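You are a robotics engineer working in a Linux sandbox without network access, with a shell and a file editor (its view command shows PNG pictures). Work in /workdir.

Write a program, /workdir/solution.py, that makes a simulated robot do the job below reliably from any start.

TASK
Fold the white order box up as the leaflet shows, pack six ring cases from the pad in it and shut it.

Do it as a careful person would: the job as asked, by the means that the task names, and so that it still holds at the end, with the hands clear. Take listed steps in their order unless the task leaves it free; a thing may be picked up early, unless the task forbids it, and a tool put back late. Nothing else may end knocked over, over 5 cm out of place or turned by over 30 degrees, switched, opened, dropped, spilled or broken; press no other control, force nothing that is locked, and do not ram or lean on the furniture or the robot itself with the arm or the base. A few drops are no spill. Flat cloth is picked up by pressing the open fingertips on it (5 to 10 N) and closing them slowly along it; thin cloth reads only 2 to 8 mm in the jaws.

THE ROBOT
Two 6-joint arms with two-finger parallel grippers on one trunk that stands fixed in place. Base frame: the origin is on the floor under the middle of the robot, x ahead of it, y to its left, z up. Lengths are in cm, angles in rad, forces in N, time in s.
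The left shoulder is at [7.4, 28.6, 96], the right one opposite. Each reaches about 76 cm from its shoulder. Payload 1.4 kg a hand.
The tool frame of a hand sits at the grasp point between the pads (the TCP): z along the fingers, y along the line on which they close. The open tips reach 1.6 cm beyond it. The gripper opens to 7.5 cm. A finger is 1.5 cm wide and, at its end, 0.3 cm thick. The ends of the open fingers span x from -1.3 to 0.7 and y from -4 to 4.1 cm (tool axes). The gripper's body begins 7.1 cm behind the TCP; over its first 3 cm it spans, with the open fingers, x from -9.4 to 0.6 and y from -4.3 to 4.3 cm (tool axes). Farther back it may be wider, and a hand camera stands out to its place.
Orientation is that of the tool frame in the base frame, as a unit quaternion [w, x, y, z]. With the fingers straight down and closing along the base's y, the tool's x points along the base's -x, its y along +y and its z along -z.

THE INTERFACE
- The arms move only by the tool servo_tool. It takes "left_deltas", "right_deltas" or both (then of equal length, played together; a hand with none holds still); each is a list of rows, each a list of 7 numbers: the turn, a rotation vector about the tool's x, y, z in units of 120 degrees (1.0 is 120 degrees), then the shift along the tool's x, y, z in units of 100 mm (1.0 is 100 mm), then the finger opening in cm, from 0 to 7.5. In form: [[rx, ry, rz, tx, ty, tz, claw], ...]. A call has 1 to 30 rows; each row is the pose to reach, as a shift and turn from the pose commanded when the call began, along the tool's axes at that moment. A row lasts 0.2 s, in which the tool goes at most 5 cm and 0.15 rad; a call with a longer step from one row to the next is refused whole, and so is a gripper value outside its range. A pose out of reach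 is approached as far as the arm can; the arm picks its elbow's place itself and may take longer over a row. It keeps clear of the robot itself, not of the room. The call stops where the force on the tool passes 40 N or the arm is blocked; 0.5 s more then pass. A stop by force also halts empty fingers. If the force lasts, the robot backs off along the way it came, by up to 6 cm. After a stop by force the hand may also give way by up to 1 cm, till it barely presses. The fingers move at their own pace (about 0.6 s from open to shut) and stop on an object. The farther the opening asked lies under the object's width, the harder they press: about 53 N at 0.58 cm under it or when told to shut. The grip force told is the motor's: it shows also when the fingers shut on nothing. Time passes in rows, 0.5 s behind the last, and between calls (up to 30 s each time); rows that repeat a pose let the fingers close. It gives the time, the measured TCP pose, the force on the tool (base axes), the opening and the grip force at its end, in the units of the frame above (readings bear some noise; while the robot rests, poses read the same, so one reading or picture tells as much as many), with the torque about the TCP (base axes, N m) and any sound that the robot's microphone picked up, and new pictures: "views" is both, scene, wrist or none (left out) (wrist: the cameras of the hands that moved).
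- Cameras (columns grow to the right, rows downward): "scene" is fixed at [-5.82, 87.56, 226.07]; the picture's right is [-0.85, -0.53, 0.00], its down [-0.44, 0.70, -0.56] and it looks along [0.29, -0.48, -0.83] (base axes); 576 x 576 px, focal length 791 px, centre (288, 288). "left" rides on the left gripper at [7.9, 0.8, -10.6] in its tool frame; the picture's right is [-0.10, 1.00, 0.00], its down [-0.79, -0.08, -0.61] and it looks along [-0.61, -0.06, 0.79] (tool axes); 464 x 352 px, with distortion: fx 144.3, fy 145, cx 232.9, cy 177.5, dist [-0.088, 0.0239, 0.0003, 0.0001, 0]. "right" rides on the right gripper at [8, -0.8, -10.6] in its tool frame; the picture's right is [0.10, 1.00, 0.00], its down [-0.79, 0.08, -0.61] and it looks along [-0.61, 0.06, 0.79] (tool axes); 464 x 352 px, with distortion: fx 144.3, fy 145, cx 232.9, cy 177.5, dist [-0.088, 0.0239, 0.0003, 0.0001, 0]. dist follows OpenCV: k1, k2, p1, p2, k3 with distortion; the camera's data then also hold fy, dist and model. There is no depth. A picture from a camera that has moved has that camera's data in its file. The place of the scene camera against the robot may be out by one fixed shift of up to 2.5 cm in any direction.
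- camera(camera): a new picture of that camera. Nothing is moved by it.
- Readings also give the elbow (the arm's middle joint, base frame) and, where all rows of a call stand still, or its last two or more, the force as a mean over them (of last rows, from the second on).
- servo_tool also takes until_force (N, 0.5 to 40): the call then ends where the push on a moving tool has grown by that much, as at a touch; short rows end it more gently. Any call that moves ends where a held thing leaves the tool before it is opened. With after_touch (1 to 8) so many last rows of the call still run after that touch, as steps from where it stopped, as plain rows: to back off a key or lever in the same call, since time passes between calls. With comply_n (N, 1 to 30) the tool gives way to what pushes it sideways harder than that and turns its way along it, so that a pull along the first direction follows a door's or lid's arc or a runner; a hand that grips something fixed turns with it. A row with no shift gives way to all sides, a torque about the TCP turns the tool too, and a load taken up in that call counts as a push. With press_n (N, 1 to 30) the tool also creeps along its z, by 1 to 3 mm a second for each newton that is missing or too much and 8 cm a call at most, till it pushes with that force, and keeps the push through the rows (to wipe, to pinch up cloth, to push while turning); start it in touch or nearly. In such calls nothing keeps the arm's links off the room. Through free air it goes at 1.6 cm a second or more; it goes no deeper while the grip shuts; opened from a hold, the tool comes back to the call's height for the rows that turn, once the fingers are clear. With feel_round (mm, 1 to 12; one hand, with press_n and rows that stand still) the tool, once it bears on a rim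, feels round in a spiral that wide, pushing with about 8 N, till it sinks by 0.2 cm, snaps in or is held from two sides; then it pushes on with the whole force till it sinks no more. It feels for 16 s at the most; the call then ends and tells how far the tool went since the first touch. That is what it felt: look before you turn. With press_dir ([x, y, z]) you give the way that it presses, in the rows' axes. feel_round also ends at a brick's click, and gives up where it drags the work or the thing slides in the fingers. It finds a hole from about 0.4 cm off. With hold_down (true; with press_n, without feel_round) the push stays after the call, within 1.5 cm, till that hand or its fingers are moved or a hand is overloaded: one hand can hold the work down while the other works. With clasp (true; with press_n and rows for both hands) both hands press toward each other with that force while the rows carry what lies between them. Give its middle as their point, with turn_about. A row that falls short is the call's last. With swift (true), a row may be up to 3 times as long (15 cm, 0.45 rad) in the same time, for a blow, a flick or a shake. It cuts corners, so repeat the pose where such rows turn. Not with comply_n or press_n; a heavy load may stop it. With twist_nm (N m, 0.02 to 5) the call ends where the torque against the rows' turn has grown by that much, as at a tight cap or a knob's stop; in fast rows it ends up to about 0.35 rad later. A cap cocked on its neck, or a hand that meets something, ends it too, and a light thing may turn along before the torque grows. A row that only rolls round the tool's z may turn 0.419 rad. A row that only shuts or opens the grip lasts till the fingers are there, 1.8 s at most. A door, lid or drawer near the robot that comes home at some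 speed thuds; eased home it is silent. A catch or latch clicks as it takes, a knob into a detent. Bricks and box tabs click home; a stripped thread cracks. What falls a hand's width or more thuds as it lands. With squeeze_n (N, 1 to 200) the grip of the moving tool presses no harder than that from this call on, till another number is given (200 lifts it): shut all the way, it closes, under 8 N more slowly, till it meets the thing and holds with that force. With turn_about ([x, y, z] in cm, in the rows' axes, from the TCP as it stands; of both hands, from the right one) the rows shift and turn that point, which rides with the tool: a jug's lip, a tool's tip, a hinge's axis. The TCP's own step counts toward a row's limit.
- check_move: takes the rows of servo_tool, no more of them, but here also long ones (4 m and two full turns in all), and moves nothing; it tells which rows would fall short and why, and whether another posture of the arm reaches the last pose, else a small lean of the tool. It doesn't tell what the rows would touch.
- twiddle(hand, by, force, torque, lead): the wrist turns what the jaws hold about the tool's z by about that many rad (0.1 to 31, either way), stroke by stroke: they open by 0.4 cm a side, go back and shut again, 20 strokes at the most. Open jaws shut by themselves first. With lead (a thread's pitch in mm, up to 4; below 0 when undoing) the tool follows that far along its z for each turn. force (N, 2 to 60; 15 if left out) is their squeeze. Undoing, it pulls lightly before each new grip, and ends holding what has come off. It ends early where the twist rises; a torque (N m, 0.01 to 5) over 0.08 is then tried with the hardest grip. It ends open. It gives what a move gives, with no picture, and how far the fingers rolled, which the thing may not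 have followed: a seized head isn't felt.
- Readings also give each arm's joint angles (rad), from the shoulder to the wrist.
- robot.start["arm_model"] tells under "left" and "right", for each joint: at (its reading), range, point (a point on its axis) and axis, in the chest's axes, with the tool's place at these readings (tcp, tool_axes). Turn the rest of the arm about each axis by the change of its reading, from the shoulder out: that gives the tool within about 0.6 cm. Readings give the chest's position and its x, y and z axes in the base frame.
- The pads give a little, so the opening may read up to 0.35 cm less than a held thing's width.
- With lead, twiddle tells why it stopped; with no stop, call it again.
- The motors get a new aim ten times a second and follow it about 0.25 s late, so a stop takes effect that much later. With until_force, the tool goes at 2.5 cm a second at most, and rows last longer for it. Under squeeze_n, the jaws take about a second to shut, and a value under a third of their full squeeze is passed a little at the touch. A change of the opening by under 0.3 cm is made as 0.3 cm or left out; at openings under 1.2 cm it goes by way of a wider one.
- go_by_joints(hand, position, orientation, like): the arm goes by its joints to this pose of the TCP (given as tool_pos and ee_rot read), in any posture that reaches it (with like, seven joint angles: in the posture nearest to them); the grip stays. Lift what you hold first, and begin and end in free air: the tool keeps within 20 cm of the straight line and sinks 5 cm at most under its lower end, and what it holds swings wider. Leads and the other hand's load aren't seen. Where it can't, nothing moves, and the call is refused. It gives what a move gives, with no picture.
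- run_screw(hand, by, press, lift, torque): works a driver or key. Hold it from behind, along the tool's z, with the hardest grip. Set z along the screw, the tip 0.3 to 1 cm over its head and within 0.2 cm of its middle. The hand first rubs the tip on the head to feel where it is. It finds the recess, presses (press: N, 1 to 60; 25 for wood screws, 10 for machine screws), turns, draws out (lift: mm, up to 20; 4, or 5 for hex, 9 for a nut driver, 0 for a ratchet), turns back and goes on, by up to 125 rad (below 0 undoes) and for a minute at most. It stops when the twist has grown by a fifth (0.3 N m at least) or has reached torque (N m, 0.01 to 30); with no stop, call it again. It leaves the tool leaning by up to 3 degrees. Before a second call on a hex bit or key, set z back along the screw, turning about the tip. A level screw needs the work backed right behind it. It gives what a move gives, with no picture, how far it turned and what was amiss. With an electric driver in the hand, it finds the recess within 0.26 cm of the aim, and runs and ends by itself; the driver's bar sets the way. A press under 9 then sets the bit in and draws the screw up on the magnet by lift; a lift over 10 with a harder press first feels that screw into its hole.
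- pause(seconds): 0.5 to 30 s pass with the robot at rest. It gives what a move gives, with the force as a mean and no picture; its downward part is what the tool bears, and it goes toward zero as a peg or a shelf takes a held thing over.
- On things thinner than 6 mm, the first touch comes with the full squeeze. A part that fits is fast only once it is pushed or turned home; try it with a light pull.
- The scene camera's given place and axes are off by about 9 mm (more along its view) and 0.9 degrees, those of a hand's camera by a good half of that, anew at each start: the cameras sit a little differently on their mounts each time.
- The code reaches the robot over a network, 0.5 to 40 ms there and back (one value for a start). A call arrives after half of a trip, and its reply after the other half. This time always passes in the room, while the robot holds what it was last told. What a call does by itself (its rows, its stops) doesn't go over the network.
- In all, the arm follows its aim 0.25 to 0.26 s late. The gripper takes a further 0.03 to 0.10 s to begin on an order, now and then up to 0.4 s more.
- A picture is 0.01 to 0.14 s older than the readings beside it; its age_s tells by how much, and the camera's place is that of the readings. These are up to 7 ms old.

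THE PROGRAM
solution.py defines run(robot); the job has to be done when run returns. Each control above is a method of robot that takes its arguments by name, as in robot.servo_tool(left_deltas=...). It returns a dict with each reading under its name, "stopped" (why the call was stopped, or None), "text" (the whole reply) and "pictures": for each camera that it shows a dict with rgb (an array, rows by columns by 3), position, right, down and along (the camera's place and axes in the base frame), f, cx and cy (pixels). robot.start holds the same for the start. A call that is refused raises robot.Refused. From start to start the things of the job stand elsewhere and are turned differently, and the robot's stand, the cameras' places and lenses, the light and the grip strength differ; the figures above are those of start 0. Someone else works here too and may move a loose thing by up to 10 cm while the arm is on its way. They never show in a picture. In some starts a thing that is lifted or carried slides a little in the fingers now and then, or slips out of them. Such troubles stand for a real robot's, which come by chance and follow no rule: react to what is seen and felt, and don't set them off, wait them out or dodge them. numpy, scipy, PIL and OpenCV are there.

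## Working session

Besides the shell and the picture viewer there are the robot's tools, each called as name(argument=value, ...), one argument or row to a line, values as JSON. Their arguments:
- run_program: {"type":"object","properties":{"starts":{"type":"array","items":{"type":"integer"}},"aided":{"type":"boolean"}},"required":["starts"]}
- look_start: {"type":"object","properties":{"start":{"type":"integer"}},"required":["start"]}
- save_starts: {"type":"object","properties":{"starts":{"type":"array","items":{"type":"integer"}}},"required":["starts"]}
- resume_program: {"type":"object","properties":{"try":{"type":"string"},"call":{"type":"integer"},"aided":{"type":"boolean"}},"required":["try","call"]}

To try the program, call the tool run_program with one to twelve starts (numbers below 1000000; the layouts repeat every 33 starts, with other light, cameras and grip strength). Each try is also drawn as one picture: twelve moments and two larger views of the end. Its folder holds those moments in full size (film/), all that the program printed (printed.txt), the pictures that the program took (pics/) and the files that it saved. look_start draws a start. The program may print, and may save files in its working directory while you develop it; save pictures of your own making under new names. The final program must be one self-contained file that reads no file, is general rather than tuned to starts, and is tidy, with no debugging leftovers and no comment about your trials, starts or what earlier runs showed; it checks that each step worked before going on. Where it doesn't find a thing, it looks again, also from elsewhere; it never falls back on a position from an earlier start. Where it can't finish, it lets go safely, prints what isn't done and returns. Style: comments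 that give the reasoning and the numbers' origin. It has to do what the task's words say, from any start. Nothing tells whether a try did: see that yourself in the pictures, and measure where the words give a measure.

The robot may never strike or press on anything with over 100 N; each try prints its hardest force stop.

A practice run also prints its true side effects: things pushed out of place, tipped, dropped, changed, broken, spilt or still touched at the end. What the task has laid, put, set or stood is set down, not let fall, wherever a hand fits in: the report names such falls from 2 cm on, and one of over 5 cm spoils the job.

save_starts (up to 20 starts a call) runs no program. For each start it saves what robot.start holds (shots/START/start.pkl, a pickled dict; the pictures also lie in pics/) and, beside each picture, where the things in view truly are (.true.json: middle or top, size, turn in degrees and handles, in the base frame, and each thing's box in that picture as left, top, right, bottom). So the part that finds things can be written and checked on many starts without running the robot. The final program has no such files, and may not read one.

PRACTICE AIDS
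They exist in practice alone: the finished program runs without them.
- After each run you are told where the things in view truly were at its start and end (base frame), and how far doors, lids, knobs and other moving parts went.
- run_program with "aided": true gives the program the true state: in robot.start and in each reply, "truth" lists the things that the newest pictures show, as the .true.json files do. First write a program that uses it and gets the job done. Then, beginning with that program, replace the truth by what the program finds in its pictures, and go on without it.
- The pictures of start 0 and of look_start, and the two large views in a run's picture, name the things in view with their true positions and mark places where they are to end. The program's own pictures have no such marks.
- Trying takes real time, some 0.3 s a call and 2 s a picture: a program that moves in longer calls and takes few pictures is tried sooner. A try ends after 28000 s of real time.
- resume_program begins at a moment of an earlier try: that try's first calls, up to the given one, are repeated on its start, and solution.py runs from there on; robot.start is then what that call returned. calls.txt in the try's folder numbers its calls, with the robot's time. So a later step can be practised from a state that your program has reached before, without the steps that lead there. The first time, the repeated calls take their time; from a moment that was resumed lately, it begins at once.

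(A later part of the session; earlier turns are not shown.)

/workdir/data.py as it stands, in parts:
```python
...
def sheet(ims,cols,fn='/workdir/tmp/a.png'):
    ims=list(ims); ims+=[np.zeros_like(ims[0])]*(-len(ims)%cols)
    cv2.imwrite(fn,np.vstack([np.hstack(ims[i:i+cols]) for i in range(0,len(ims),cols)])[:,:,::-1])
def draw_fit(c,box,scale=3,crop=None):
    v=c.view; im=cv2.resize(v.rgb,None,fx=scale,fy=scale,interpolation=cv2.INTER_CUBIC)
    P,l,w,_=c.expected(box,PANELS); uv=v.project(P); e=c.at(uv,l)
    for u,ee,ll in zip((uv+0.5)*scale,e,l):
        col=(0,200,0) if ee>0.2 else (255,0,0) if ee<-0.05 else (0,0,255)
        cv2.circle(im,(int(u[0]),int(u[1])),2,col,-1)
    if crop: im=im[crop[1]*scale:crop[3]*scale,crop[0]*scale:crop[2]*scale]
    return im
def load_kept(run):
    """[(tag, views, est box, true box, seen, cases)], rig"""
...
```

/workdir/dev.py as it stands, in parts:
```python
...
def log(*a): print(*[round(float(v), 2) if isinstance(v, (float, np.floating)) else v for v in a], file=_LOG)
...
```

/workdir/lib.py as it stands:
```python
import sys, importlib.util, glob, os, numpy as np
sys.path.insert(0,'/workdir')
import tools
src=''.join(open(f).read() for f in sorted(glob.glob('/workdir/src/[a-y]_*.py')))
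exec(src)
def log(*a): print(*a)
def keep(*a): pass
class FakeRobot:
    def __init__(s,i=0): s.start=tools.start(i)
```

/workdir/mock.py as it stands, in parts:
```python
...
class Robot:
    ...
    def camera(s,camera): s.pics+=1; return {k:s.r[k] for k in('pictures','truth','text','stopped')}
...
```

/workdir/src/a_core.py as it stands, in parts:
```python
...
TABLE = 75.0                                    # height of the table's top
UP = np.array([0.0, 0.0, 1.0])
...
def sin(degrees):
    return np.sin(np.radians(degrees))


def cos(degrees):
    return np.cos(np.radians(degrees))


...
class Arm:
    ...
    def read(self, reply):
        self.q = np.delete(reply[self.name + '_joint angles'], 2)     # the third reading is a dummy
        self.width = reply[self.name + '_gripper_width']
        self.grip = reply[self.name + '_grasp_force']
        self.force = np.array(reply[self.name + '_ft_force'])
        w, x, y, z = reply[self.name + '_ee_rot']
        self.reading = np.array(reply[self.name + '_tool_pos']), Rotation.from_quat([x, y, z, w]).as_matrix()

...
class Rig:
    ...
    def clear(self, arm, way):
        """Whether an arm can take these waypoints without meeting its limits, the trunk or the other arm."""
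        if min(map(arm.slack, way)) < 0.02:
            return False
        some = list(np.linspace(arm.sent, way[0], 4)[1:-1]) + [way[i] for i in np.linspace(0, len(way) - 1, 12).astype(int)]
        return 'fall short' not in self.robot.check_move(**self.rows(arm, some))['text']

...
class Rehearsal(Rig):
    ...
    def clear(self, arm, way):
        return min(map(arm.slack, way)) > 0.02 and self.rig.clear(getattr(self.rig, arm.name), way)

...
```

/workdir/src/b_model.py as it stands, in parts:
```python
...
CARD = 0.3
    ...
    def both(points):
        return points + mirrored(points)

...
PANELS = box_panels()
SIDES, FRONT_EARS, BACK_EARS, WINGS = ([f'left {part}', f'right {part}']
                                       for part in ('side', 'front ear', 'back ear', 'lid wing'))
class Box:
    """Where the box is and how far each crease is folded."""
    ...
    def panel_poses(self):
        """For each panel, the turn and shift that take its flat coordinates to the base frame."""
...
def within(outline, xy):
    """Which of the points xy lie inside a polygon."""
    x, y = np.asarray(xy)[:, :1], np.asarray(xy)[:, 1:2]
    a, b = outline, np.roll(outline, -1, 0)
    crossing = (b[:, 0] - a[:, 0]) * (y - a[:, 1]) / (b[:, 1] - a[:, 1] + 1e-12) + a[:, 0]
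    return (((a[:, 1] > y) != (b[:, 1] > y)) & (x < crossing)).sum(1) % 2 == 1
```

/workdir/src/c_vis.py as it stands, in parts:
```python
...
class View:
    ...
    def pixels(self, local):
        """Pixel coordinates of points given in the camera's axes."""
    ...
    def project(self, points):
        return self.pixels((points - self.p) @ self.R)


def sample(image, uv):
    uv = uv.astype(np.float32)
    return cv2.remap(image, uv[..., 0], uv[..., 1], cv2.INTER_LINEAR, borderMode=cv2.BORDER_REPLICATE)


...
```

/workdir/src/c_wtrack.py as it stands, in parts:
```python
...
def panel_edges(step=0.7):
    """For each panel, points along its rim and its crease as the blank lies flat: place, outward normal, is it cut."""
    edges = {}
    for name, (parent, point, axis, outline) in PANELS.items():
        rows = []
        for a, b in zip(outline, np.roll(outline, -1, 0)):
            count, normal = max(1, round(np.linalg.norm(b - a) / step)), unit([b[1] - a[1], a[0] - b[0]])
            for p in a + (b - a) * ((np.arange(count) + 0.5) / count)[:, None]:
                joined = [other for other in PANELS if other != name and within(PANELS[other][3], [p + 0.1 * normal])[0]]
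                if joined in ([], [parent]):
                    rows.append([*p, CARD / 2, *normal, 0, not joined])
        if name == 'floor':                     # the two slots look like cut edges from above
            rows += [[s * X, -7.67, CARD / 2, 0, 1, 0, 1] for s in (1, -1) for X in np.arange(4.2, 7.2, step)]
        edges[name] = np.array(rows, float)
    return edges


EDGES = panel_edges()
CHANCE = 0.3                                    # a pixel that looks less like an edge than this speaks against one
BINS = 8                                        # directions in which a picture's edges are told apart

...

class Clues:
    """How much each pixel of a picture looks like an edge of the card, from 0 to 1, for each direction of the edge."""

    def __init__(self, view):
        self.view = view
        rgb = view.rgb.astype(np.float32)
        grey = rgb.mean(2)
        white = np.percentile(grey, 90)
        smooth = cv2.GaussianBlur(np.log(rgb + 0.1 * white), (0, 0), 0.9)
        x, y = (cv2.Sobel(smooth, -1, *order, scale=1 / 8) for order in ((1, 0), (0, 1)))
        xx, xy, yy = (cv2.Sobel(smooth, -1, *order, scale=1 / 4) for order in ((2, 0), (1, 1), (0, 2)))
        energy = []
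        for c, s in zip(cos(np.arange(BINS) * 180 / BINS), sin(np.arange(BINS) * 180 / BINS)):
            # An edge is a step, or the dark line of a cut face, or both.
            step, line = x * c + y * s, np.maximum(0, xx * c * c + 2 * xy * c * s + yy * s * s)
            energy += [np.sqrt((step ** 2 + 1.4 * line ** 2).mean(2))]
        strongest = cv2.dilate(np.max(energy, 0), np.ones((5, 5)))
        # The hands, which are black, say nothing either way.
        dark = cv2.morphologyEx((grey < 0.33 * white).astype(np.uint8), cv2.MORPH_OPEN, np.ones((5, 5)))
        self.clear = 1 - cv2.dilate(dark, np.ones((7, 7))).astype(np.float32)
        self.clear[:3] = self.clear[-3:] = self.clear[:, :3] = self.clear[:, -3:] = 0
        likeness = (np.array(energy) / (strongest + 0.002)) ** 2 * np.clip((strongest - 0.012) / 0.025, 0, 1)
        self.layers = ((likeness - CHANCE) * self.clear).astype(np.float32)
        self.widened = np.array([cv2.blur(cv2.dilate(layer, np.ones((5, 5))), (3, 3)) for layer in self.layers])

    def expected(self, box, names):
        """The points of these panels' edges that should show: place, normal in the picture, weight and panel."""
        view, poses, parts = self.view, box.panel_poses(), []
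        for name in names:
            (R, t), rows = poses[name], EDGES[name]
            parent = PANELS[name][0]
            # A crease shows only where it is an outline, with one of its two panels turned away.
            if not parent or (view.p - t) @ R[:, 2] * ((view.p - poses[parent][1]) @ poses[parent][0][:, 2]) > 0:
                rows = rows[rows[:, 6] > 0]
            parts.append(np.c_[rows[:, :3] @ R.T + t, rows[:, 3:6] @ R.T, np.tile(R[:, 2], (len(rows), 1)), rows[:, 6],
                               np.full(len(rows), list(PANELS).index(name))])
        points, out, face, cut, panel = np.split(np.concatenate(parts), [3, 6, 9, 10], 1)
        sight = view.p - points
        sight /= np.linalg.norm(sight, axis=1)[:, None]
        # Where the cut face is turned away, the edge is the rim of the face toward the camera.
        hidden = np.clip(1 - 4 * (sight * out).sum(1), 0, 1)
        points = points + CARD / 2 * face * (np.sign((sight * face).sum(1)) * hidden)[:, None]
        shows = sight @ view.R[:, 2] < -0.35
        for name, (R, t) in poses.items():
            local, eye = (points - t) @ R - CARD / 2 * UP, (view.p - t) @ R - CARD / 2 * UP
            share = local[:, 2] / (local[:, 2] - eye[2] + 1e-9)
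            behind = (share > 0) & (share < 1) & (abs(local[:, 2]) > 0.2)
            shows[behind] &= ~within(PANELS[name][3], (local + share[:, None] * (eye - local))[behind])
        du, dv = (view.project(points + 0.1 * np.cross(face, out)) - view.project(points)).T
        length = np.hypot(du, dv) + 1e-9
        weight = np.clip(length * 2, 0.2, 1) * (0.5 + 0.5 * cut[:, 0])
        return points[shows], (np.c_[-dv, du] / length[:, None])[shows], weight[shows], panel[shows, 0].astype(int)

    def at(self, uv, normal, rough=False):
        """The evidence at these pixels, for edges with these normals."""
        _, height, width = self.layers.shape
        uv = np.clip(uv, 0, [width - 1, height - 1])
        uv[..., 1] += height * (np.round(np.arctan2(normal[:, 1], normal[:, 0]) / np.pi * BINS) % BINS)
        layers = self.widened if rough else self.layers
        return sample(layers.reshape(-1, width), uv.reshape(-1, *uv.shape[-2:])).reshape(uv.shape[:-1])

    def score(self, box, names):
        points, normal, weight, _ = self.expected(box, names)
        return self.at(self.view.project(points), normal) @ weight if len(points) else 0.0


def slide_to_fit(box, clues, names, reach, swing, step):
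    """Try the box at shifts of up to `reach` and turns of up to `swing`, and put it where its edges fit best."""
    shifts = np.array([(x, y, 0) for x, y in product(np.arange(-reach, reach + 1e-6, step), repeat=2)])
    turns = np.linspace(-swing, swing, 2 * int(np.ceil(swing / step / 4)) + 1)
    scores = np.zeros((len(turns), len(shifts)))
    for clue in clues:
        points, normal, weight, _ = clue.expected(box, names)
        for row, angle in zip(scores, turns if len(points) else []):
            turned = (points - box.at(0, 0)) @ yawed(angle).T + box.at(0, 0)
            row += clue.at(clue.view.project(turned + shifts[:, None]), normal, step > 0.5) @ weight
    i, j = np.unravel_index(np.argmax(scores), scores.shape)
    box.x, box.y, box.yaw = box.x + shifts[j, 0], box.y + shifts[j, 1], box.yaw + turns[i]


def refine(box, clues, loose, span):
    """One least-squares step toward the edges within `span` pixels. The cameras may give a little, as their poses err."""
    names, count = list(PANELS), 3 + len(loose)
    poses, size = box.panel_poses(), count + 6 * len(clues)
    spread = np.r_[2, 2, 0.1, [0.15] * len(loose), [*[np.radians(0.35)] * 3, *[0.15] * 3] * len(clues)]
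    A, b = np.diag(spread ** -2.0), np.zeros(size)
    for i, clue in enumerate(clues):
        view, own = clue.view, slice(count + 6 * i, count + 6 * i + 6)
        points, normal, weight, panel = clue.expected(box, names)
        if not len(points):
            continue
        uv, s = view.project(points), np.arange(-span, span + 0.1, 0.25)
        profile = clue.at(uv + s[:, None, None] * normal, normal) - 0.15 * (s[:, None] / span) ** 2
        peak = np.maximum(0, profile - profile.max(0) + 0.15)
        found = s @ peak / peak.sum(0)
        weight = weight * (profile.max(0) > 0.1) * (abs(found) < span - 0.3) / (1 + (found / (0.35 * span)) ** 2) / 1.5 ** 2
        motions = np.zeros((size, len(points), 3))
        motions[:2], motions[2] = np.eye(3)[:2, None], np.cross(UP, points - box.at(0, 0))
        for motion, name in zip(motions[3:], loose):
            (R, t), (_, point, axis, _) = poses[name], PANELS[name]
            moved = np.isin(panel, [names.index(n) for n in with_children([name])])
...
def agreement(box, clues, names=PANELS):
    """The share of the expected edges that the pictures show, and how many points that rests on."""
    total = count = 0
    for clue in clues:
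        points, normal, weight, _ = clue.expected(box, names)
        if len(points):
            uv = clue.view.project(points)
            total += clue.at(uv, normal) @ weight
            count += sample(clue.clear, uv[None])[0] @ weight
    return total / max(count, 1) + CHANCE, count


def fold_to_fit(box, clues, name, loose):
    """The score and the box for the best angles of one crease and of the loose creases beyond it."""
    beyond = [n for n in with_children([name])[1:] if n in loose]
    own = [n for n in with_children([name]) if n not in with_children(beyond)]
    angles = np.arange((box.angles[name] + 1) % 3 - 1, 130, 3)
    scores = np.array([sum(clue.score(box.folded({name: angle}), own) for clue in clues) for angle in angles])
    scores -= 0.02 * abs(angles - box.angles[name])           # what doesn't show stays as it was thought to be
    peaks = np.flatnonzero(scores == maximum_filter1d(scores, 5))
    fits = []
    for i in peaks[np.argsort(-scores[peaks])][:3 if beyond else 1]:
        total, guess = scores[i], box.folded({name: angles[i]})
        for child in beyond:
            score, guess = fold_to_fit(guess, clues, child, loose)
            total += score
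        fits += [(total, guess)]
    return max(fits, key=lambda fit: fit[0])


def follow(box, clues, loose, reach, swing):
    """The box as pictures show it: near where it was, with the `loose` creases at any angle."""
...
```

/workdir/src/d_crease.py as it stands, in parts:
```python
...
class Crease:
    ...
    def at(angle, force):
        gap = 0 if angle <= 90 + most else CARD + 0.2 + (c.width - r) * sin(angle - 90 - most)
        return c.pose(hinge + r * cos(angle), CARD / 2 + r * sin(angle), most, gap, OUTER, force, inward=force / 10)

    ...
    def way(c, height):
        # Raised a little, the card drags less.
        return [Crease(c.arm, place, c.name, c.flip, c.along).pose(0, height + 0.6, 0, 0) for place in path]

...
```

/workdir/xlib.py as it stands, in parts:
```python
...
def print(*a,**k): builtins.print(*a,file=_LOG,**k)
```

```bash
cd /workdir; cut -c1-150 runs/088_start44/log.txt; cut -c1-190 runs/089_start52/log.txt
```

```text
   resync left [-0.  0. -0.  0. -0.  0.] 152.6
   resync right [0. 0. 0. 0. 0. 0.] 154.1
#140/154s overbend left side
   STOP stopped in row 16 (left hand): the held thing left the tool; the commanded pose is now the measured one
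       l [-9.7  4.9  3.5] w 0.4 g 8 ls=83 mv [ 0.9 -0.4] 0
       l [-9.5  5.   3.5] w 0.4 g 7 ls=89 mv [ 0.9 -0.4] 0
       l [-9.2  5.   3.4] w 0.4 g 8 ls=95 mv [ 0.9 -0.4] 0
       l [-8.9  5.   3.4] w 0.4 g 7 ls=102 mv [ 0.9 -0.4] 0
       l [-8.5  5.   3.3] w 0.4 g 7 ls=108 mv [ 0.9 -0.4] 0
       l [-8.1  5.   3.2] w 0.4 g 6 ls=116 mv [ 0.9 -0.4] 0
       l [-7.7  5.   2.9] w 0.2 g 55 ls=126 mv [ 0.7 -0.4] 0
       l [-7.5  5.   2.7] w 0.2 g 55 ls=132 mv [ 0.7 -0.4] 0
       l [-7.2  5.   2.4] w 0.2 g 56 ls=134 mv [ 0.7 -0.4] 0
       l [-7.2  4.9  2.4] w 0.2 g 55 ls=134 mv [ 0.7 -0.4] 0
       l [-6.6  5.   1.7] w 0.9 g 6 ls=139 lfe=-5 lbe=-5 mv [ 1.1 -0.5] 0
       l [-5.8  4.9  1.3] w 1.3 g 9 ls=142 lfe=-11 lbe=-11 mv [ 1.9 -0.7] 0
       l [-5.6  5.   1. ] w 1.4 g 15 ls=145 lfe=-16 lbe=-16 mv [ 1.9 -0.7] 0
       l [-5.6  4.9  1. ] w 1.3 g 12 ls=146 lfe=-21 lbe=-21 mv [ 1.9 -0.7] 0
       l [-5.5  4.9  1. ] w 1.3 g 12 ls=147 lfe=-24 lbe=-24 mv [ 1.9 -0.7] 0
       l [-5.5  4.9  0.9] w 1.3 g 11 ls=148 lfe=-27 lbe=-27 mv [ 1.9 -0.7] 0
       l [-5.5  4.9  0.9] w 1.3 g 11 ls=149 lfe=-29 lbe=-30 mv [ 1.9 -0.7] 0
       l [-5.4  4.9  0.9] w 1.3 g 11 ls=150 lfe=-31 lbe=-32 mv [ 1.9 -0.7] 0
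       l [-5.5  4.9  0.9] w 1.3 g 11 ls=150 lfe=-34 lbe=-34 mv [ 1.9 -0.7] 0
       l [-5.4  4.9  0.9] w 1.3 g 10 ls=151 lfe=-36 lbe=-37 mv [ 1.9 -0.7] 0
       l [-5.4  4.9  1. ] w 1.2 g 9 ls=151 lfe=-39 lbe=-40 mv [ 2.  -0.7] 0
       l [-5.7  4.9  1.3] w 0.8 g 5 ls=146 lfe=-28 lbe=-29 mv [ 2.  -0.7] 0
       l [-6.4  4.8  2.1] w 0.2 g 35 ls=132 lfe=-15 lbe=-16 mv [ 2.  -0.7] 0
       l [-6.6  4.8  2.2] w 0.2 g 34 ls=132 lfe=-15 lbe=-16 mv [ 2.  -0.7] 0
       l [-7.2  4.8  2.2] w 0.2 g 34 ls=132 lfe=-15 lbe=-16 mv [ 1.5 -0.6] 0
       l [-7.4  4.9  2.4] w 0.2 g 34 ls=126 lfe=-15 lbe=-16 mv [ 1.4 -0.6] 0
       l [-7.9  4.9  2.5] w 0.2 g 34 ls=120 lfe=-15 lbe=-16 mv [ 1.3 -0.4] 1
       l [-8.3  4.9  2.7] w 0.2 g 34 ls=114 lfe=-15 lbe=-16 mv [ 1.  -0.3] 1
       l [-8.9  4.9  2.8] w 0.2 g 35 ls=108 lfe=-15 lbe=-16 mv [ 0.7 -0.2] 1
       l [-9.3  5.   3.1] w 0.2 g 34 ls=102 lfe=-15 lbe=-16 mv [ 0.5 -0.2] 0
       l [-9.6  4.9  3.3] w 0.2 g 34 ls=95 lfe=-15 lbe=-16 mv [ 0.4 -0.2] 0
       l [-10.1   5.    3.3] w 0.2 g 35 ls=89 lfe=-15 lbe=-16 mv [ 0.1 -0.1] 0
   resync left [-0.01  0.01 -0.    0.    0.   -0.01] 197.6
ls=88 lfe=-15 lbe=-16
   resync left [0. 0. 0. 0. 0. 0.] 419.4
   resync right [0. 0. 0. 0. 0. 0.] 420.8
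fw=45 iw=20 ls=79 lfe=80 lbe=83 rs=80 rfe=83 rbe=96 | ls=79 lbe=96 {'lid flap', 'left side', 'floor', 'back wall', 'lid', 'left back ear', 'left lid wing'}
#314/421s lock_front
       r [ -6.8 -17.8   4.9] w 5.2 g 0 lfe=85 lbe=96 mv [-0.3 -0.5] -1
       r [ -6.9 -15.8   5.5] w 5.2 g 0 fw=48 lfe=85 lbe=96 mv [-0.3 -0.5] -1
       r [ -7.  -14.3   6.3] w 5.2 g 0 fw=59 lfe=85 lbe=96 mv [-0.3 -0.5] -1
       r [ -7.  -12.5   7.1] w 5.2 g 0 fw=71 lfe=85 lbe=96 mv [-0.3 -0.5] -1
       r [ -7.  -10.3   8.1] w 5.2 g 0 fw=82 wt=3 lfe=88 lbe=96 mv [-0.3 -0.5] -1
       r [-7.  -8.3  8.2] w 5.2 g 0 fw=91 wt=5 iw=25 lfe=91 lbe=96 mv [-0.3 -0.5] -1
       r [-7.  -7.7  7.5] w 6.0 g 0 fw=91 wt=8 iw=32 lfe=92 lbe=96 mv [-0.3 -0.5] -1
       r [-7.  -7.2  7.2] w 6.0 g 0 fw=91 wt=11 iw=37 lfe=92 lbe=96 mv [-0.4 -0.5] -1
       r [-7.  -6.7  6.8] w 5.5 g 1 fw=92 wt=13 iw=42 lfe=100 lbe=96 mv [-0.4 -0.5] -1
       r [-7.  -6.4  6.3] w 5.0 g 1 fw=92 wt=15 iw=54 lfe=99 lbe=96 mv [-0.4 -0.5] -1
       r [-7.  -6.8  5. ] w 4.7 g 1 fw=88 wt=14 iw=81 lfe=89 lbe=96 mv [-0.4 -0.5] -1
       r [-7.  -6.7  4.9] w 4.1 g 1 fw=91 wt=10 iw=91 lfe=91 lbe=95 mv [-0.4 -0.5] -1
       r [-7.1 -6.7  4.7] w 3.6 g 8 fw=90 wt=8 iw=101 lfe=90 lbe=95 mv [-0.4 -0.5] -1
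       r [-7.1 -6.9  4.4] w 3.3 g 11 fw=91 wt=8 iw=106 ls=81 lfe=91 lbe=95 mv [-0.4 -0.5] -1
       r [-7.2 -6.9  4.3] w 3.3 g 8 fw=90 wt=8 iw=108 ls=82 lfe=91 lbe=95 mv [-0.4 -0.5] -1
       r [-7.2 -6.9  4.1] w 3.2 g 6 fw=90 wt=10 iw=109 ls=82 lfe=91 lbe=95 mv [-0.4 -0.5] -1
       r [-7.2 -7.   4.1] w 3.0 g 19 fw=90 wt=10 iw=112 ls=82 lfe=90 lbe=95 mv [-0.4 -0.5] -1
       r [-7.1 -7.3  4. ] w 2.5 g 26 fw=90 wt=11 iw=116 ls=83 lfe=90 lbe=95 mv [-0.4 -0.5] -1
       r [-7.1 -7.5  4. ] w 2.2 g 24 fw=90 wt=13 iw=120 ls=84 lfe=90 lbe=95 mv [-0.4 -0.5] -1
       r [-7.1 -7.5  4. ] w 2.1 g 20 fw=90 wt=13 iw=121 ls=84 lfe=90 lbe=95 mv [-0.4 -0.5] -1
       r [-7.1 -7.4  4.2] w 2.0 g 17 fw=90 wt=13 iw=122 ls=85 lfe=90 lbe=95 mv [-0.4 -0.5] -1
       r [-6.9 -7.7  4.2] w 1.7 g 37 fw=90 wt=17 iw=124 ls=85 lfe=90 lbe=95 mv [-0.3 -0.5] -1
       r [-7.1 -7.7  4.2] w 1.4 g 29 fw=90 wt=22 iw=127 ls=86 lfe=90 lbe=95 mv [-0.3 -0.5] -1
#343/452s press_tabs
       l [ 5.  -7.7  6.8] w 0.0 g 40 fw=90 wt=26 iw=128 ls=87 lfe=90 lbe=95 rs=87 rfe=90 mv [-0.3 -0.5] 0
       l [ 5.2 -7.5  5.7] w 0.0 g 40 fw=90 wt=26 iw=128 ls=87 lfe=90 lbe=95 rs=87 rfe=90 mv [-0.3 -0.5] 0
       l [ 5.1 -7.5  5.5] w 0.0 g 40 fw=90 wt=26 iw=128 ls=87 lfe=90 lbe=95 rs=87 rfe=90 mv [-0.3 -0.5] 0
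       l [ 5.1 -7.5  5.3] w 0.0 g 40 fw=90 wt=28 iw=128 ls=87 lfe=90 lbe=95 rs=87 rfe=90 mv [-0.3 -0.5] 0
       l [ 5.  -7.3  5.2] w 0.0 g 40 fw=90 wt=28 iw=127 ls=87 lfe=90 lbe=95 rs=87 rfe=90 mv [-0.3 -0.5] 0
fw=52 wt=13 iw=76 ls=87 lfe=85 lbe=95 rs=81 rfe=87 rbe=94
```

```bash
cd /workdir
cat > t61.py <<'E'
exec(open('/workdir/data.py').read())
ims=[]
for run,i in (('087_start44',24),('087_start46',24),('087_start52',20),('087_start56',24),('087_start33',28),('087_start39',20)):
    K,rig=load_kept(run); v=K[i][1][0]; T=K[i][3]
    u=v.project(T.at(0,-3,3)).astype(int); x0=int(np.clip(u[0]-130,0,464-260)); y0=int(np.clip(u[1]-90,0,352-170))
    ims.append(cv2.resize(v.rgb[y0:y0+170,x0:x0+260],None,fx=3,fy=3,interpolation=cv2.INTER_CUBIC))
sheet(ims,2)
E
python t61.py; sed -n '1,60p' src/c_xsurvey.py
```

```text
# -------------------------------------------------------------------------------------------- survey

CAMERA, CAMERA_AXIS = np.array([7.9, 0, -10.6]), np.array([-0.61, 0, 0.79])       # in tool axes


def overview(rig, arm, point, opening=OPEN):
    """A view from over a point, or from as near to it as the arm gets. The camera sees what is under the fingers."""
    back = unit((arm.tip(arm.PARK)[0] - point) * [1, 1, 0])
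    options = sorted(product(range(0, 30, 4), range(0, 50, 10)), key=lambda option: 3 * option[0] + option[1])
    ways = ([arm.aim(point + pull * back, arm.facing(point + pull * back, pitch), opening)] for pull, pitch in options)
    rig.travel(arm, *need(rig.first_clear(arm, ways), 'a place to look from'))
    return rig.view(arm)


def locate_blank(rig):
    """The blank's rough place: from the scene camera, or else from a hand's camera at several places."""
    def views():
        yield rig.view()
        for arm in rig.arms:
            yield from (overview(rig, arm, np.array([40, y * arm.side, TABLE + 19])) for y in (-35, -15, 5))
            rig.park(arm)

    for view in views():
        box, share = find_blank(view)
        if share > (0.7 if view.arm else 0.6):
            return box
    raise Trouble('the flat box is not to be seen')


def survey_poses(arm, box, count):
    """Waypoints that show the blank from as different wrist postures as the arm allows."""
    options, middle = [], box.at(0, 3)
    middle += [max(0, 41 - middle[0]), min(0, arm.root[1] + 45 - middle[1]), 0]      # toward where the arm is free
    for y, distance, heading, pitch, slant in product((-13, -3, 7), (26, 31, 36), (-80, -40, 0, 40, 80),
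                                                      (-15, 0, 20), (-20, 0, 20)):
        target = middle + [-3, y, 0]
        R = arm.facing(target, pitch) @ turn(np.radians([slant, 0, 0])) @ yawed(heading)
        tip = target - R @ (distance * CAMERA_AXIS + CAMERA - TIP)
        x, y, z = tip - middle                  # low over the blank, or on the robot's side of it
        if 8 < z < 20 and tip[0] > 29 and x < 8 and y < 17 and arm.slack(arm.aim(tip, R, OPEN)) > 0.1:
            options.append(arm.aim(tip, R, OPEN))
    options = np.array(need(options, 'the flat box'))
    chosen = [np.argmin(abs(options[:, 4:6] - [np.pi / 2, 0]).sum(1))]
    while len(chosen) < count:
        apart = np.linalg.norm((options[:, None, :6] - options[chosen, :6]) * [1, 1, 1, 1.5, 1.5, 0.6], axis=2)
        chosen.append(np.argmax(apart.min(1)))
    return sorted(options[chosen], key=lambda w: w[5])


def touch_blank(rig, arm, box):
    """Press the shut fingers on the blank, which shows their true height. Gives the joint angles there."""
    def way(spot, pitch):
        R = arm.facing(spot, pitch)
        return ([arm.aim(spot + z * UP, R, 0) for z in (8, 3, 1.5, 0.8, 0.3)] +
                [arm.aim(spot, R, 0, -f * UP) for f in (0, 4, 8, 10, 10)])

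    spots = [box.at(X, Y, CARD) for X, Y in product((-7, 0, 7), (-16.5, -11, -4, 4, 17, 25))]
    spots = sorted((p for p in spots if p[0] > rig.edge + 4), key=lambda p: abs(np.linalg.norm(p - arm.root) - 42))
```

View /workdir/tmp/a.png

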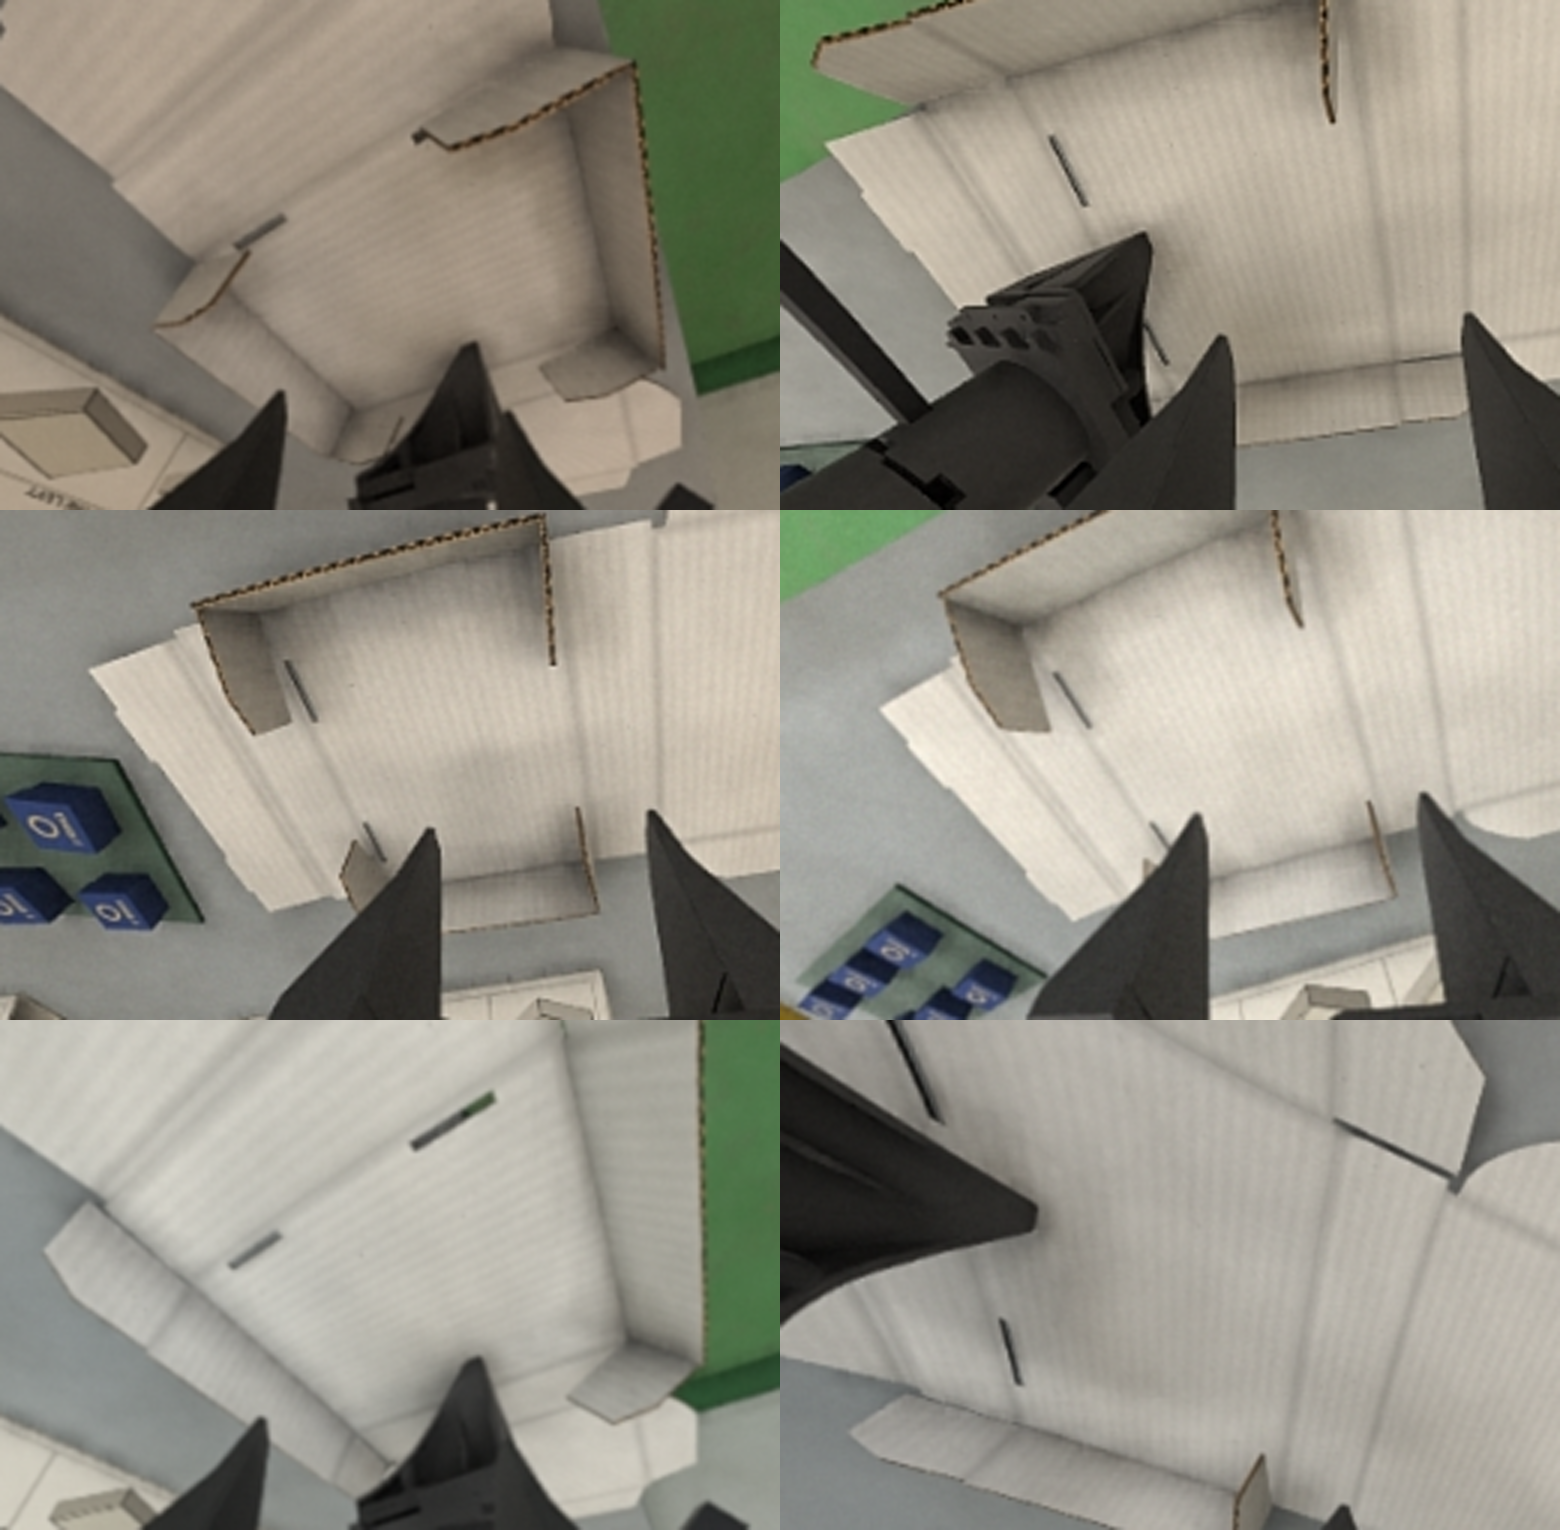

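```bash
cd /workdir; cp -r src src_087; cat > t62.py <<'E'
exec(open('/workdir/data.py').read())
ims=[]
for run,i in (('087_start44',24),('087_start46',24),('087_start52',20),('087_start56',24),('087_start33',28),('087_start44',32)):
    K,rig=load_kept(run); v=K[i][1][0]; T=K[i][3]
    u=v.project(T.at(0,-3,3)).astype(int); x0=int(np.clip(u[0]-130,0,464-260)); y0=int(np.clip(u[1]-90,0,352-170))
    rgb=v.rgb.astype(np.float32); white=np.percentile(rgb.mean(2),90)
    L=np.log(rgb+0.1*white); red=cv2.GaussianBlur(L@np.float32([1,-0.4,-0.6]),(0,0),0.8)
    top=cv2.morphologyEx(red,cv2.MORPH_TOPHAT,np.ones((9,9)))
    g=np.clip(top/0.25*255,0,255).astype(np.uint8)
    ims.append(cv2.resize(np.dstack([g]*3)[y0:y0+170,x0:x0+260],None,fx=2,fy=2,interpolation=cv2.INTER_NEAREST))
sheet(ims,2)
E
python t62.py
```

```text
(no output)
```

View /workdir/tmp/a.png

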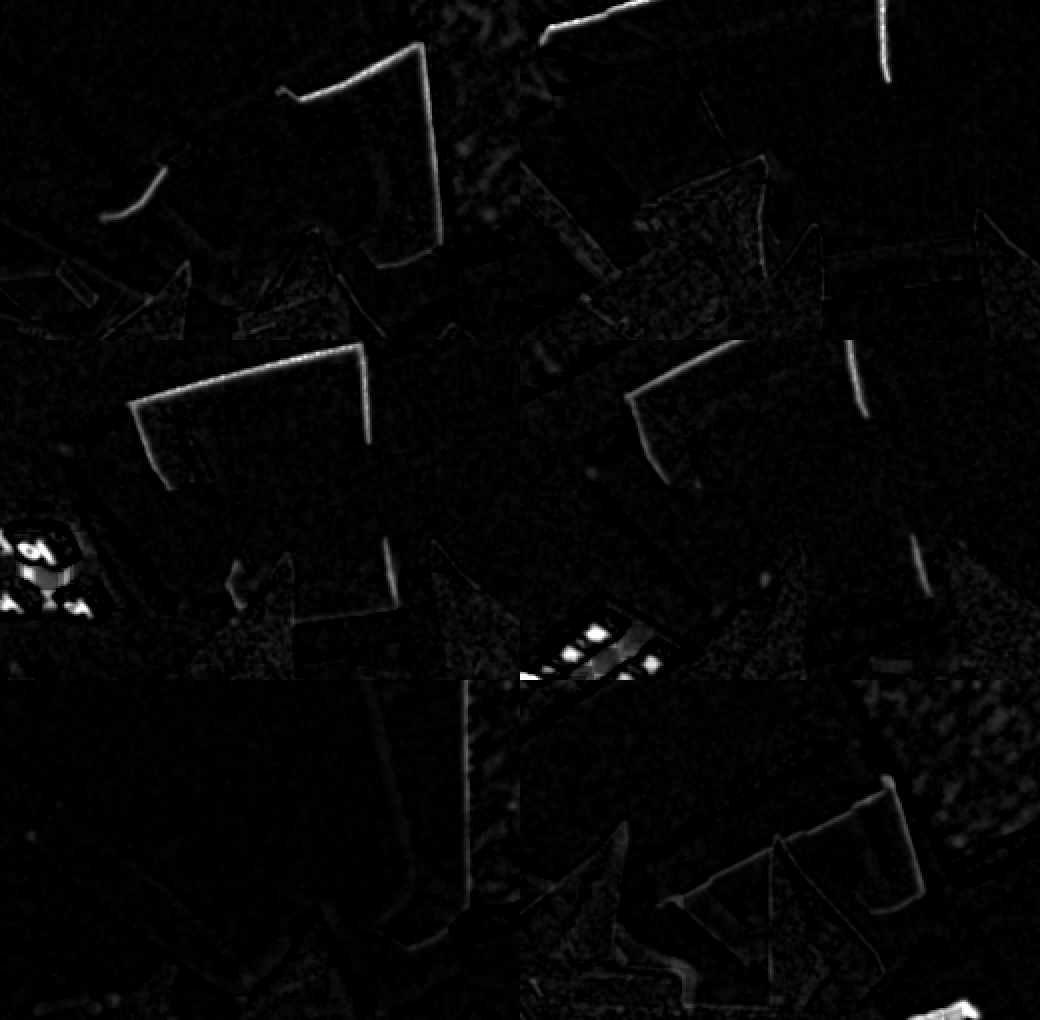

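```bash
cd /workdir; python - <<'E'
s=open('src/c_wtrack.py').read()
old=s[s.index('class Clues:'):s.index('def slide_to_fit')]
new='''class Clues:
    """How much each pixel of a picture looks like an edge of the card.

    There is a layer for each direction of a plain edge, and a last one for the brown of a cut face.
    """

    def __init__(self, view):
        def peaks(strength, floor, full):
            strongest = cv2.dilate(strength.max(0), np.ones((5, 5)))
            return (strength / (strongest + 0.002)) ** 2 * np.clip((strongest - floor) / (full - floor), 0, 1)

        self.view = view
        rgb = view.rgb.astype(np.float32)
        grey = rgb.mean(2)
        white = np.percentile(grey, 90)
        smooth = cv2.GaussianBlur(np.log(rgb + 0.1 * white), (0, 0), 0.9)
        x, y = (cv2.Sobel(smooth, -1, *order, scale=1 / 8) for order in ((1, 0), (0, 1)))
        xx, xy, yy = (cv2.Sobel(smooth, -1, *order, scale=1 / 4) for order in ((2, 0), (1, 1), (0, 2)))
        energy = []
        for c, s in zip(cos(np.arange(BINS) * 180 / BINS), sin(np.arange(BINS) * 180 / BINS)):
            # An edge is a step, or the dark line of a gap, or both.
            step, line = x * c + y * s, np.maximum(0, xx * c * c + 2 * xy * c * s + yy * s * s)
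            energy += [np.sqrt((step ** 2 + 1.4 * line ** 2).mean(2))]
        brown = cv2.morphologyEx(smooth @ np.float32([1, -0.4, -0.6]), cv2.MORPH_TOPHAT, np.ones((9, 9)))
        # The hands, which are black, say nothing either way.
        dark = cv2.morphologyEx((grey < 0.33 * white).astype(np.uint8), cv2.MORPH_OPEN, np.ones((7, 7)))
        self.clear = 1 - cv2.dilate(dark, np.ones((7, 7))).astype(np.float32)
        self.clear[:3] = self.clear[-3:] = self.clear[:, :3] = self.clear[:, -3:] = 0
        likeness = np.concatenate([peaks(np.array(energy), 0.012, 0.037), peaks(brown[None], BR0, BR1)])
        self.layers = ((likeness - CHANCE) * self.clear).astype(np.float32)
        self.widened = np.array([cv2.blur(cv2.dilate(layer, np.ones((5, 5))), (3, 3)) for layer in self.layers])

    def expected(self, box, names):
        """The points of these panels' edges that should show: place, normal in the picture, layer, weight and panel."""
        view, poses, parts = self.view, box.panel_poses(), []
        for name in names:
            (R, t), rows = poses[name], EDGES[name]
            parent = PANELS[name][0]
            # A crease shows only where it is an outline, with one of its two panels turned away.
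            if not parent or (view.p - t) @ R[:, 2] * ((view.p - poses[parent][1]) @ poses[parent][0][:, 2]) > 0:
                rows = rows[rows[:, 6] > 0]
            parts.append(np.c_[rows[:, :3] @ R.T + t, rows[:, 3:6] @ R.T, np.tile(R[:, 2], (len(rows), 1)), rows[:, 6],
                               np.full(len(rows), list(PANELS).index(name))])
        points, out, face, cut, panel = np.split(np.concatenate(parts), [3, 6, 9, 10], 1)
        sight = view.p - points
        sight /= np.linalg.norm(sight, axis=1)[:, None]
        # Where the cut face is turned away, the edge is the rim of the face toward the camera.
        hidden = np.clip(1 - 4 * (sight * out).sum(1), 0, 1)
        points = points + CARD / 2 * face * (np.sign((sight * face).sum(1)) * hidden)[:, None]
        shows = sight @ view.R[:, 2] < -0.35
        for name, (R, t) in poses.items():
            if R[2, 2] < 0.995 or (R @ PANELS[name][1] + t)[2] > TABLE + 1:           # what lies flat hides nothing
                local, eye = (points - t) @ R - CARD / 2 * UP, (view.p - t) @ R - CARD / 2 * UP
                share = local[:, 2] / (local[:, 2] - eye[2] + 1e-9)
                behind = (share > 0) & (share < 1) & (abs(local[:, 2]) > 0.2)
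                shows[behind] &= ~within(PANELS[name][3], (local + share[:, None] * (eye - local))[behind])
        along, across = view.project(points + [0.1 * np.cross(face, out), CARD * face]) - view.project(points)
        length = np.linalg.norm(along, axis=1) + 1e-9
        normal = along[:, ::-1] * [-1, 1] / length[:, None]
        brown = (abs((across * normal).sum(1)) > WID) & (hidden == 0) & (cut[:, 0] == 1)
        layer = np.where(brown, BINS, np.round(np.arctan2(normal[:, 1], normal[:, 0]) / np.pi * BINS) % BINS)
        weight = np.clip(length * 2, 0.2, 1) * np.where(brown, BW, np.where(cut[:, 0], 1, 0.5))
        return points[shows], normal[shows], layer[shows], weight[shows], panel[shows, 0].astype(int)

    def at(self, uv, layer, rough=False):
        """The evidence at these pixels."""
        _, height, width = self.layers.shape
        uv = np.clip(uv, 0, [width - 1, height - 1])
        uv[..., 1] += height * layer
        layers = self.widened if rough else self.layers
        return sample(layers.reshape(-1, width), uv.reshape(-1, *uv.shape[-2:])).reshape(uv.shape[:-1])

    def score(self, box, names):
        """The evidence for these panels' edges, which may all be a little off as the camera's pose errs."""
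        points, _, layer, weight, _ = self.expected(box, names)
        return (self.at(self.view.project(points) + NUDGES, layer) @ weight - SLIP * np.hypot(*NUDGES.T)[0] * weight.sum()).max() if len(points) else 0.0


'''
s=s.replace(old,new)
s=s.replace("""BINS = 8  ""","""BR0, BR1, WID, BW, SLIP = 0.02, 0.05, 1.0, 2, 0.04
NUDGES = np.array(list(product((-1.5, 0, 1.5), repeat=2)))[:, None]
BINS = 8  """)
s=s.replace("rows += [[s * X, -7.67, CARD / 2, 0, 1, 0, 1]","rows += [[s * X, -7.67, CARD / 2, 0, 1, 0, 2]")
s=s.replace("""        points, normal, weight, _ = clue.expected(box, names)
        for row""","""        points, _, layer, weight, _ = clue.expected(box, names)
        for row""").replace("shifts[:, None]), normal, step","shifts[:, None]), layer, step")
s=s.replace("points, normal, weight, panel = clue","points, normal, layer, weight, panel = clue").replace("* normal, normal) - 0.15","* normal, layer) - 0.15")
s=s.replace("""        points, normal, weight, _ = clue.expected(box, names)
        if len(points):""","""        points, _, layer, weight, _ = clue.expected(box, names)
        if len(points):""").replace("clue.at(uv, normal) @ weight","clue.at(uv, layer) @ weight")
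s=s.replace("angles = np.arange((box.angles[name] + 1) % 3 - 1, 130, 3)","""least = -24 if 'ear' in name else -1
    angles = np.arange((box.angles[name] - least) % 3 + least, 98 if name in SIDES + ['front wall', 'back wall'] else 110, 3)""")
open('src/c_wtrack.py','w').write(s)
s=open('data.py').read()
s=s.replace("P,l,w,_=c.expected(box,PANELS)","P,_,l,w,_=c.expected(box,PANELS)")
open('data.py','w').write(s)
E
grep -n "expected(\|\.at(uv\|Clues" src/*.py | grep -v c_wtrack
cat > t63.py <<'E'
# tracker test on kept pictures: all raised panels loose, priors partly wrong
exec(open('/workdir/data.py').read())
import sys,time
from multiprocessing import Pool
runs=[a for a in sys.argv[1:] if 'start' in a]; V='-v' in sys.argv
for a in sys.argv[1:]:
    if '=' in a: exec(a)
def short(n): return ''.join(w[0] for w in n.split())
def one(run):
    K,rig=load_kept(run); out=[]; rng=np.random.default_rng(0)
    for i,(tag,views,est,T,seen,_) in enumerate(K):
        if tag!='look' or i%STEP or 'floor' not in seen: continue
        names=SIDES+(BACK_EARS+FRONT_EARS if min(T.angles[n] for n in SIDES)>10 else [])
        names+=['inner wall']+['front wall']*int(T.angles['front wall']>5)+[n for n in ['lid flap',*WINGS,'back wall','lid'] if T.angles[n]>4]
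        loose=[n for n in PANELS if n in names]
        prior=Box(T.x+rng.normal()*0.8,T.y+rng.normal()*0.8,T.yaw+rng.normal()*2,{n:T.angles[n]+(rng.normal()*8 if n in loose else 0) for n in PANELS})
        t=time.process_time(); clues=[Clues(v) for v in views]; box=follow(prior,clues,loose,4,12); t=time.process_time()-t
        share,count=agreement(box,clues)
        out.append((run,i,share,count,t,np.hypot(box.x-T.x,box.y-T.y),{n:(box.angles[n],T.angles[n]) for n in loose if n in seen},{n:box.angles[n] for n in loose if n not in seen}))
    return out
STEP=globals().get('STEP',2)
R=sum(Pool(2).map(one,runs),[])
print(len(R),'share',np.percentile([r[2] for r in R],[0,5,50]).round(2),'time',np.percentile([r[4] for r in R],[50,100]).round(1),'pos',np.percentile([r[5] for r in R],[50,95,100]).round(2))
for n in PANELS:
    e=np.array([r[6][n][0]-r[6][n][1] for r in R if n in r[6]])
    if len(e): print(short(n),len(e),'med %.1f  p90 %.1f  >6: %d'%(np.median(e),np.percentile(abs(e),90),(abs(e)>6).sum()),end=' | ')
print()
if V:
  for r in R:
    bad={short(n):(round(a),round(b)) for n,(a,b) in r[6].items() if abs(a-b)>6}
    if bad: print(r[0][-2:],r[1],'%.2f %.1f'%(r[2],r[5]),bad)
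E
time python t63.py 087_start{44,46,52,56,33,39} -v
```

```text
src/j_job.py:17:        clues = [Clues(view) for view in views]
131 share [0.38 0.52 0.67] time [1.1 1.5] pos [0.26 0.6  1.24]
fw 25 med -0.3  p90 40.8  >6: 7 | iw 108 med 1.2  p90 5.6  >6: 11 | ls 131 med 0.4  p90 3.3  >6: 7 | lfe 91 med 0.2  p90 10.8  >6: 13 | lbe 68 med 0.3  p90 4.8  >6: 6 | rs 128 med 0.6  p90 2.2  >6: 2 | rfe 71 med 0.9  p90 6.5  >6: 10 | rbe 42 med 1.1  p90 5.2  >6: 3 | 
44 16 0.70 0.3 {'rfe': (2, -5)}
44 30 0.50 0.5 {'fw': (91, 47), 'iw': (84, 19)}
44 32 0.57 1.2 {'fw': (42, 52), 'iw': (70, 57), 'lfe': (54, 83), 'rfe': (69, 89)}
44 36 0.38 1.0 {'fw': (87, 48), 'iw': (86, 58), 'lbe': (103, 96)}
44 38 0.41 1.2 {'iw': (42, 57), 'lfe': (71, 81), 'lbe': (105, 96), 'rs': (11, 81), 'rfe': (77, 84)}
44 42 0.58 0.5 {'rfe': (80, 89)}
46 18 0.66 0.1 {'rfe': (2, -5)}
46 50 0.45 0.6 {'fw': (87, 45), 'iw': (78, 19)}
46 52 0.57 0.6 {'iw': (2, 19)}
46 54 0.44 1.0 {'fw': (92, 49), 'lfe': (78, 87)}
52 10 0.66 0.2 {'lfe': (6, -2)}
52 12 0.67 0.1 {'iw': (11, 17), 'lfe': (14, -2)}
52 22 0.54 0.7 {'fw': (40, 46), 'iw': (26, 19), 'lfe': (34, 85)}
52 24 0.65 0.4 {'lfe': (77, 85)}
52 26 0.58 0.3 {'ls': (86, 79), 'lbe': (89, 95)}
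56 38 0.54 0.8 {'fw': (61, 52), 'iw': (45, 56), 'lfe': (75, 88), 'lbe': (-5, 99), 'rbe': (74, 91)}
56 42 0.58 0.2 {'iw': (67, 75)}
33 18 0.70 0.2 {'rs': (34, 28)}
33 20 0.57 0.2 {'iw': (6, 0)}
33 22 0.64 0.3 {'rfe': (5, -4)}
33 24 0.66 0.3 {'rfe': (7, -4)}
33 26 0.69 0.2 {'rfe': (9, -4)}
33 28 0.47 0.3 {'lbe': (-31, 96), 'rbe': (3, -5)}
33 30 0.48 0.3 {'lbe': (-22, 96), 'rbe': (5, -5)}
39 18 0.69 0.3 {'rfe': (3, -3)}
39 22 0.68 0.2 {'ls': (16, 23), 'lfe': (41, 0)}
39 24 0.68 0.4 {'ls': (13, 23), 'lfe': (28, 0), 'rfe': (3, -3)}
39 26 0.66 0.5 {'ls': (3, 18), 'lfe': (-38, 0)}
39 28 0.68 0.4 {'ls': (34, 17)}
39 30 0.68 0.3 {'ls': (10, 17), 'lfe': (46, 0)}
39 32 0.65 0.4 {'ls': (3, 17), 'lfe': (-23, 0)}
real	1m13.822s
user	2m12.618s
sys	0m0.979s
```

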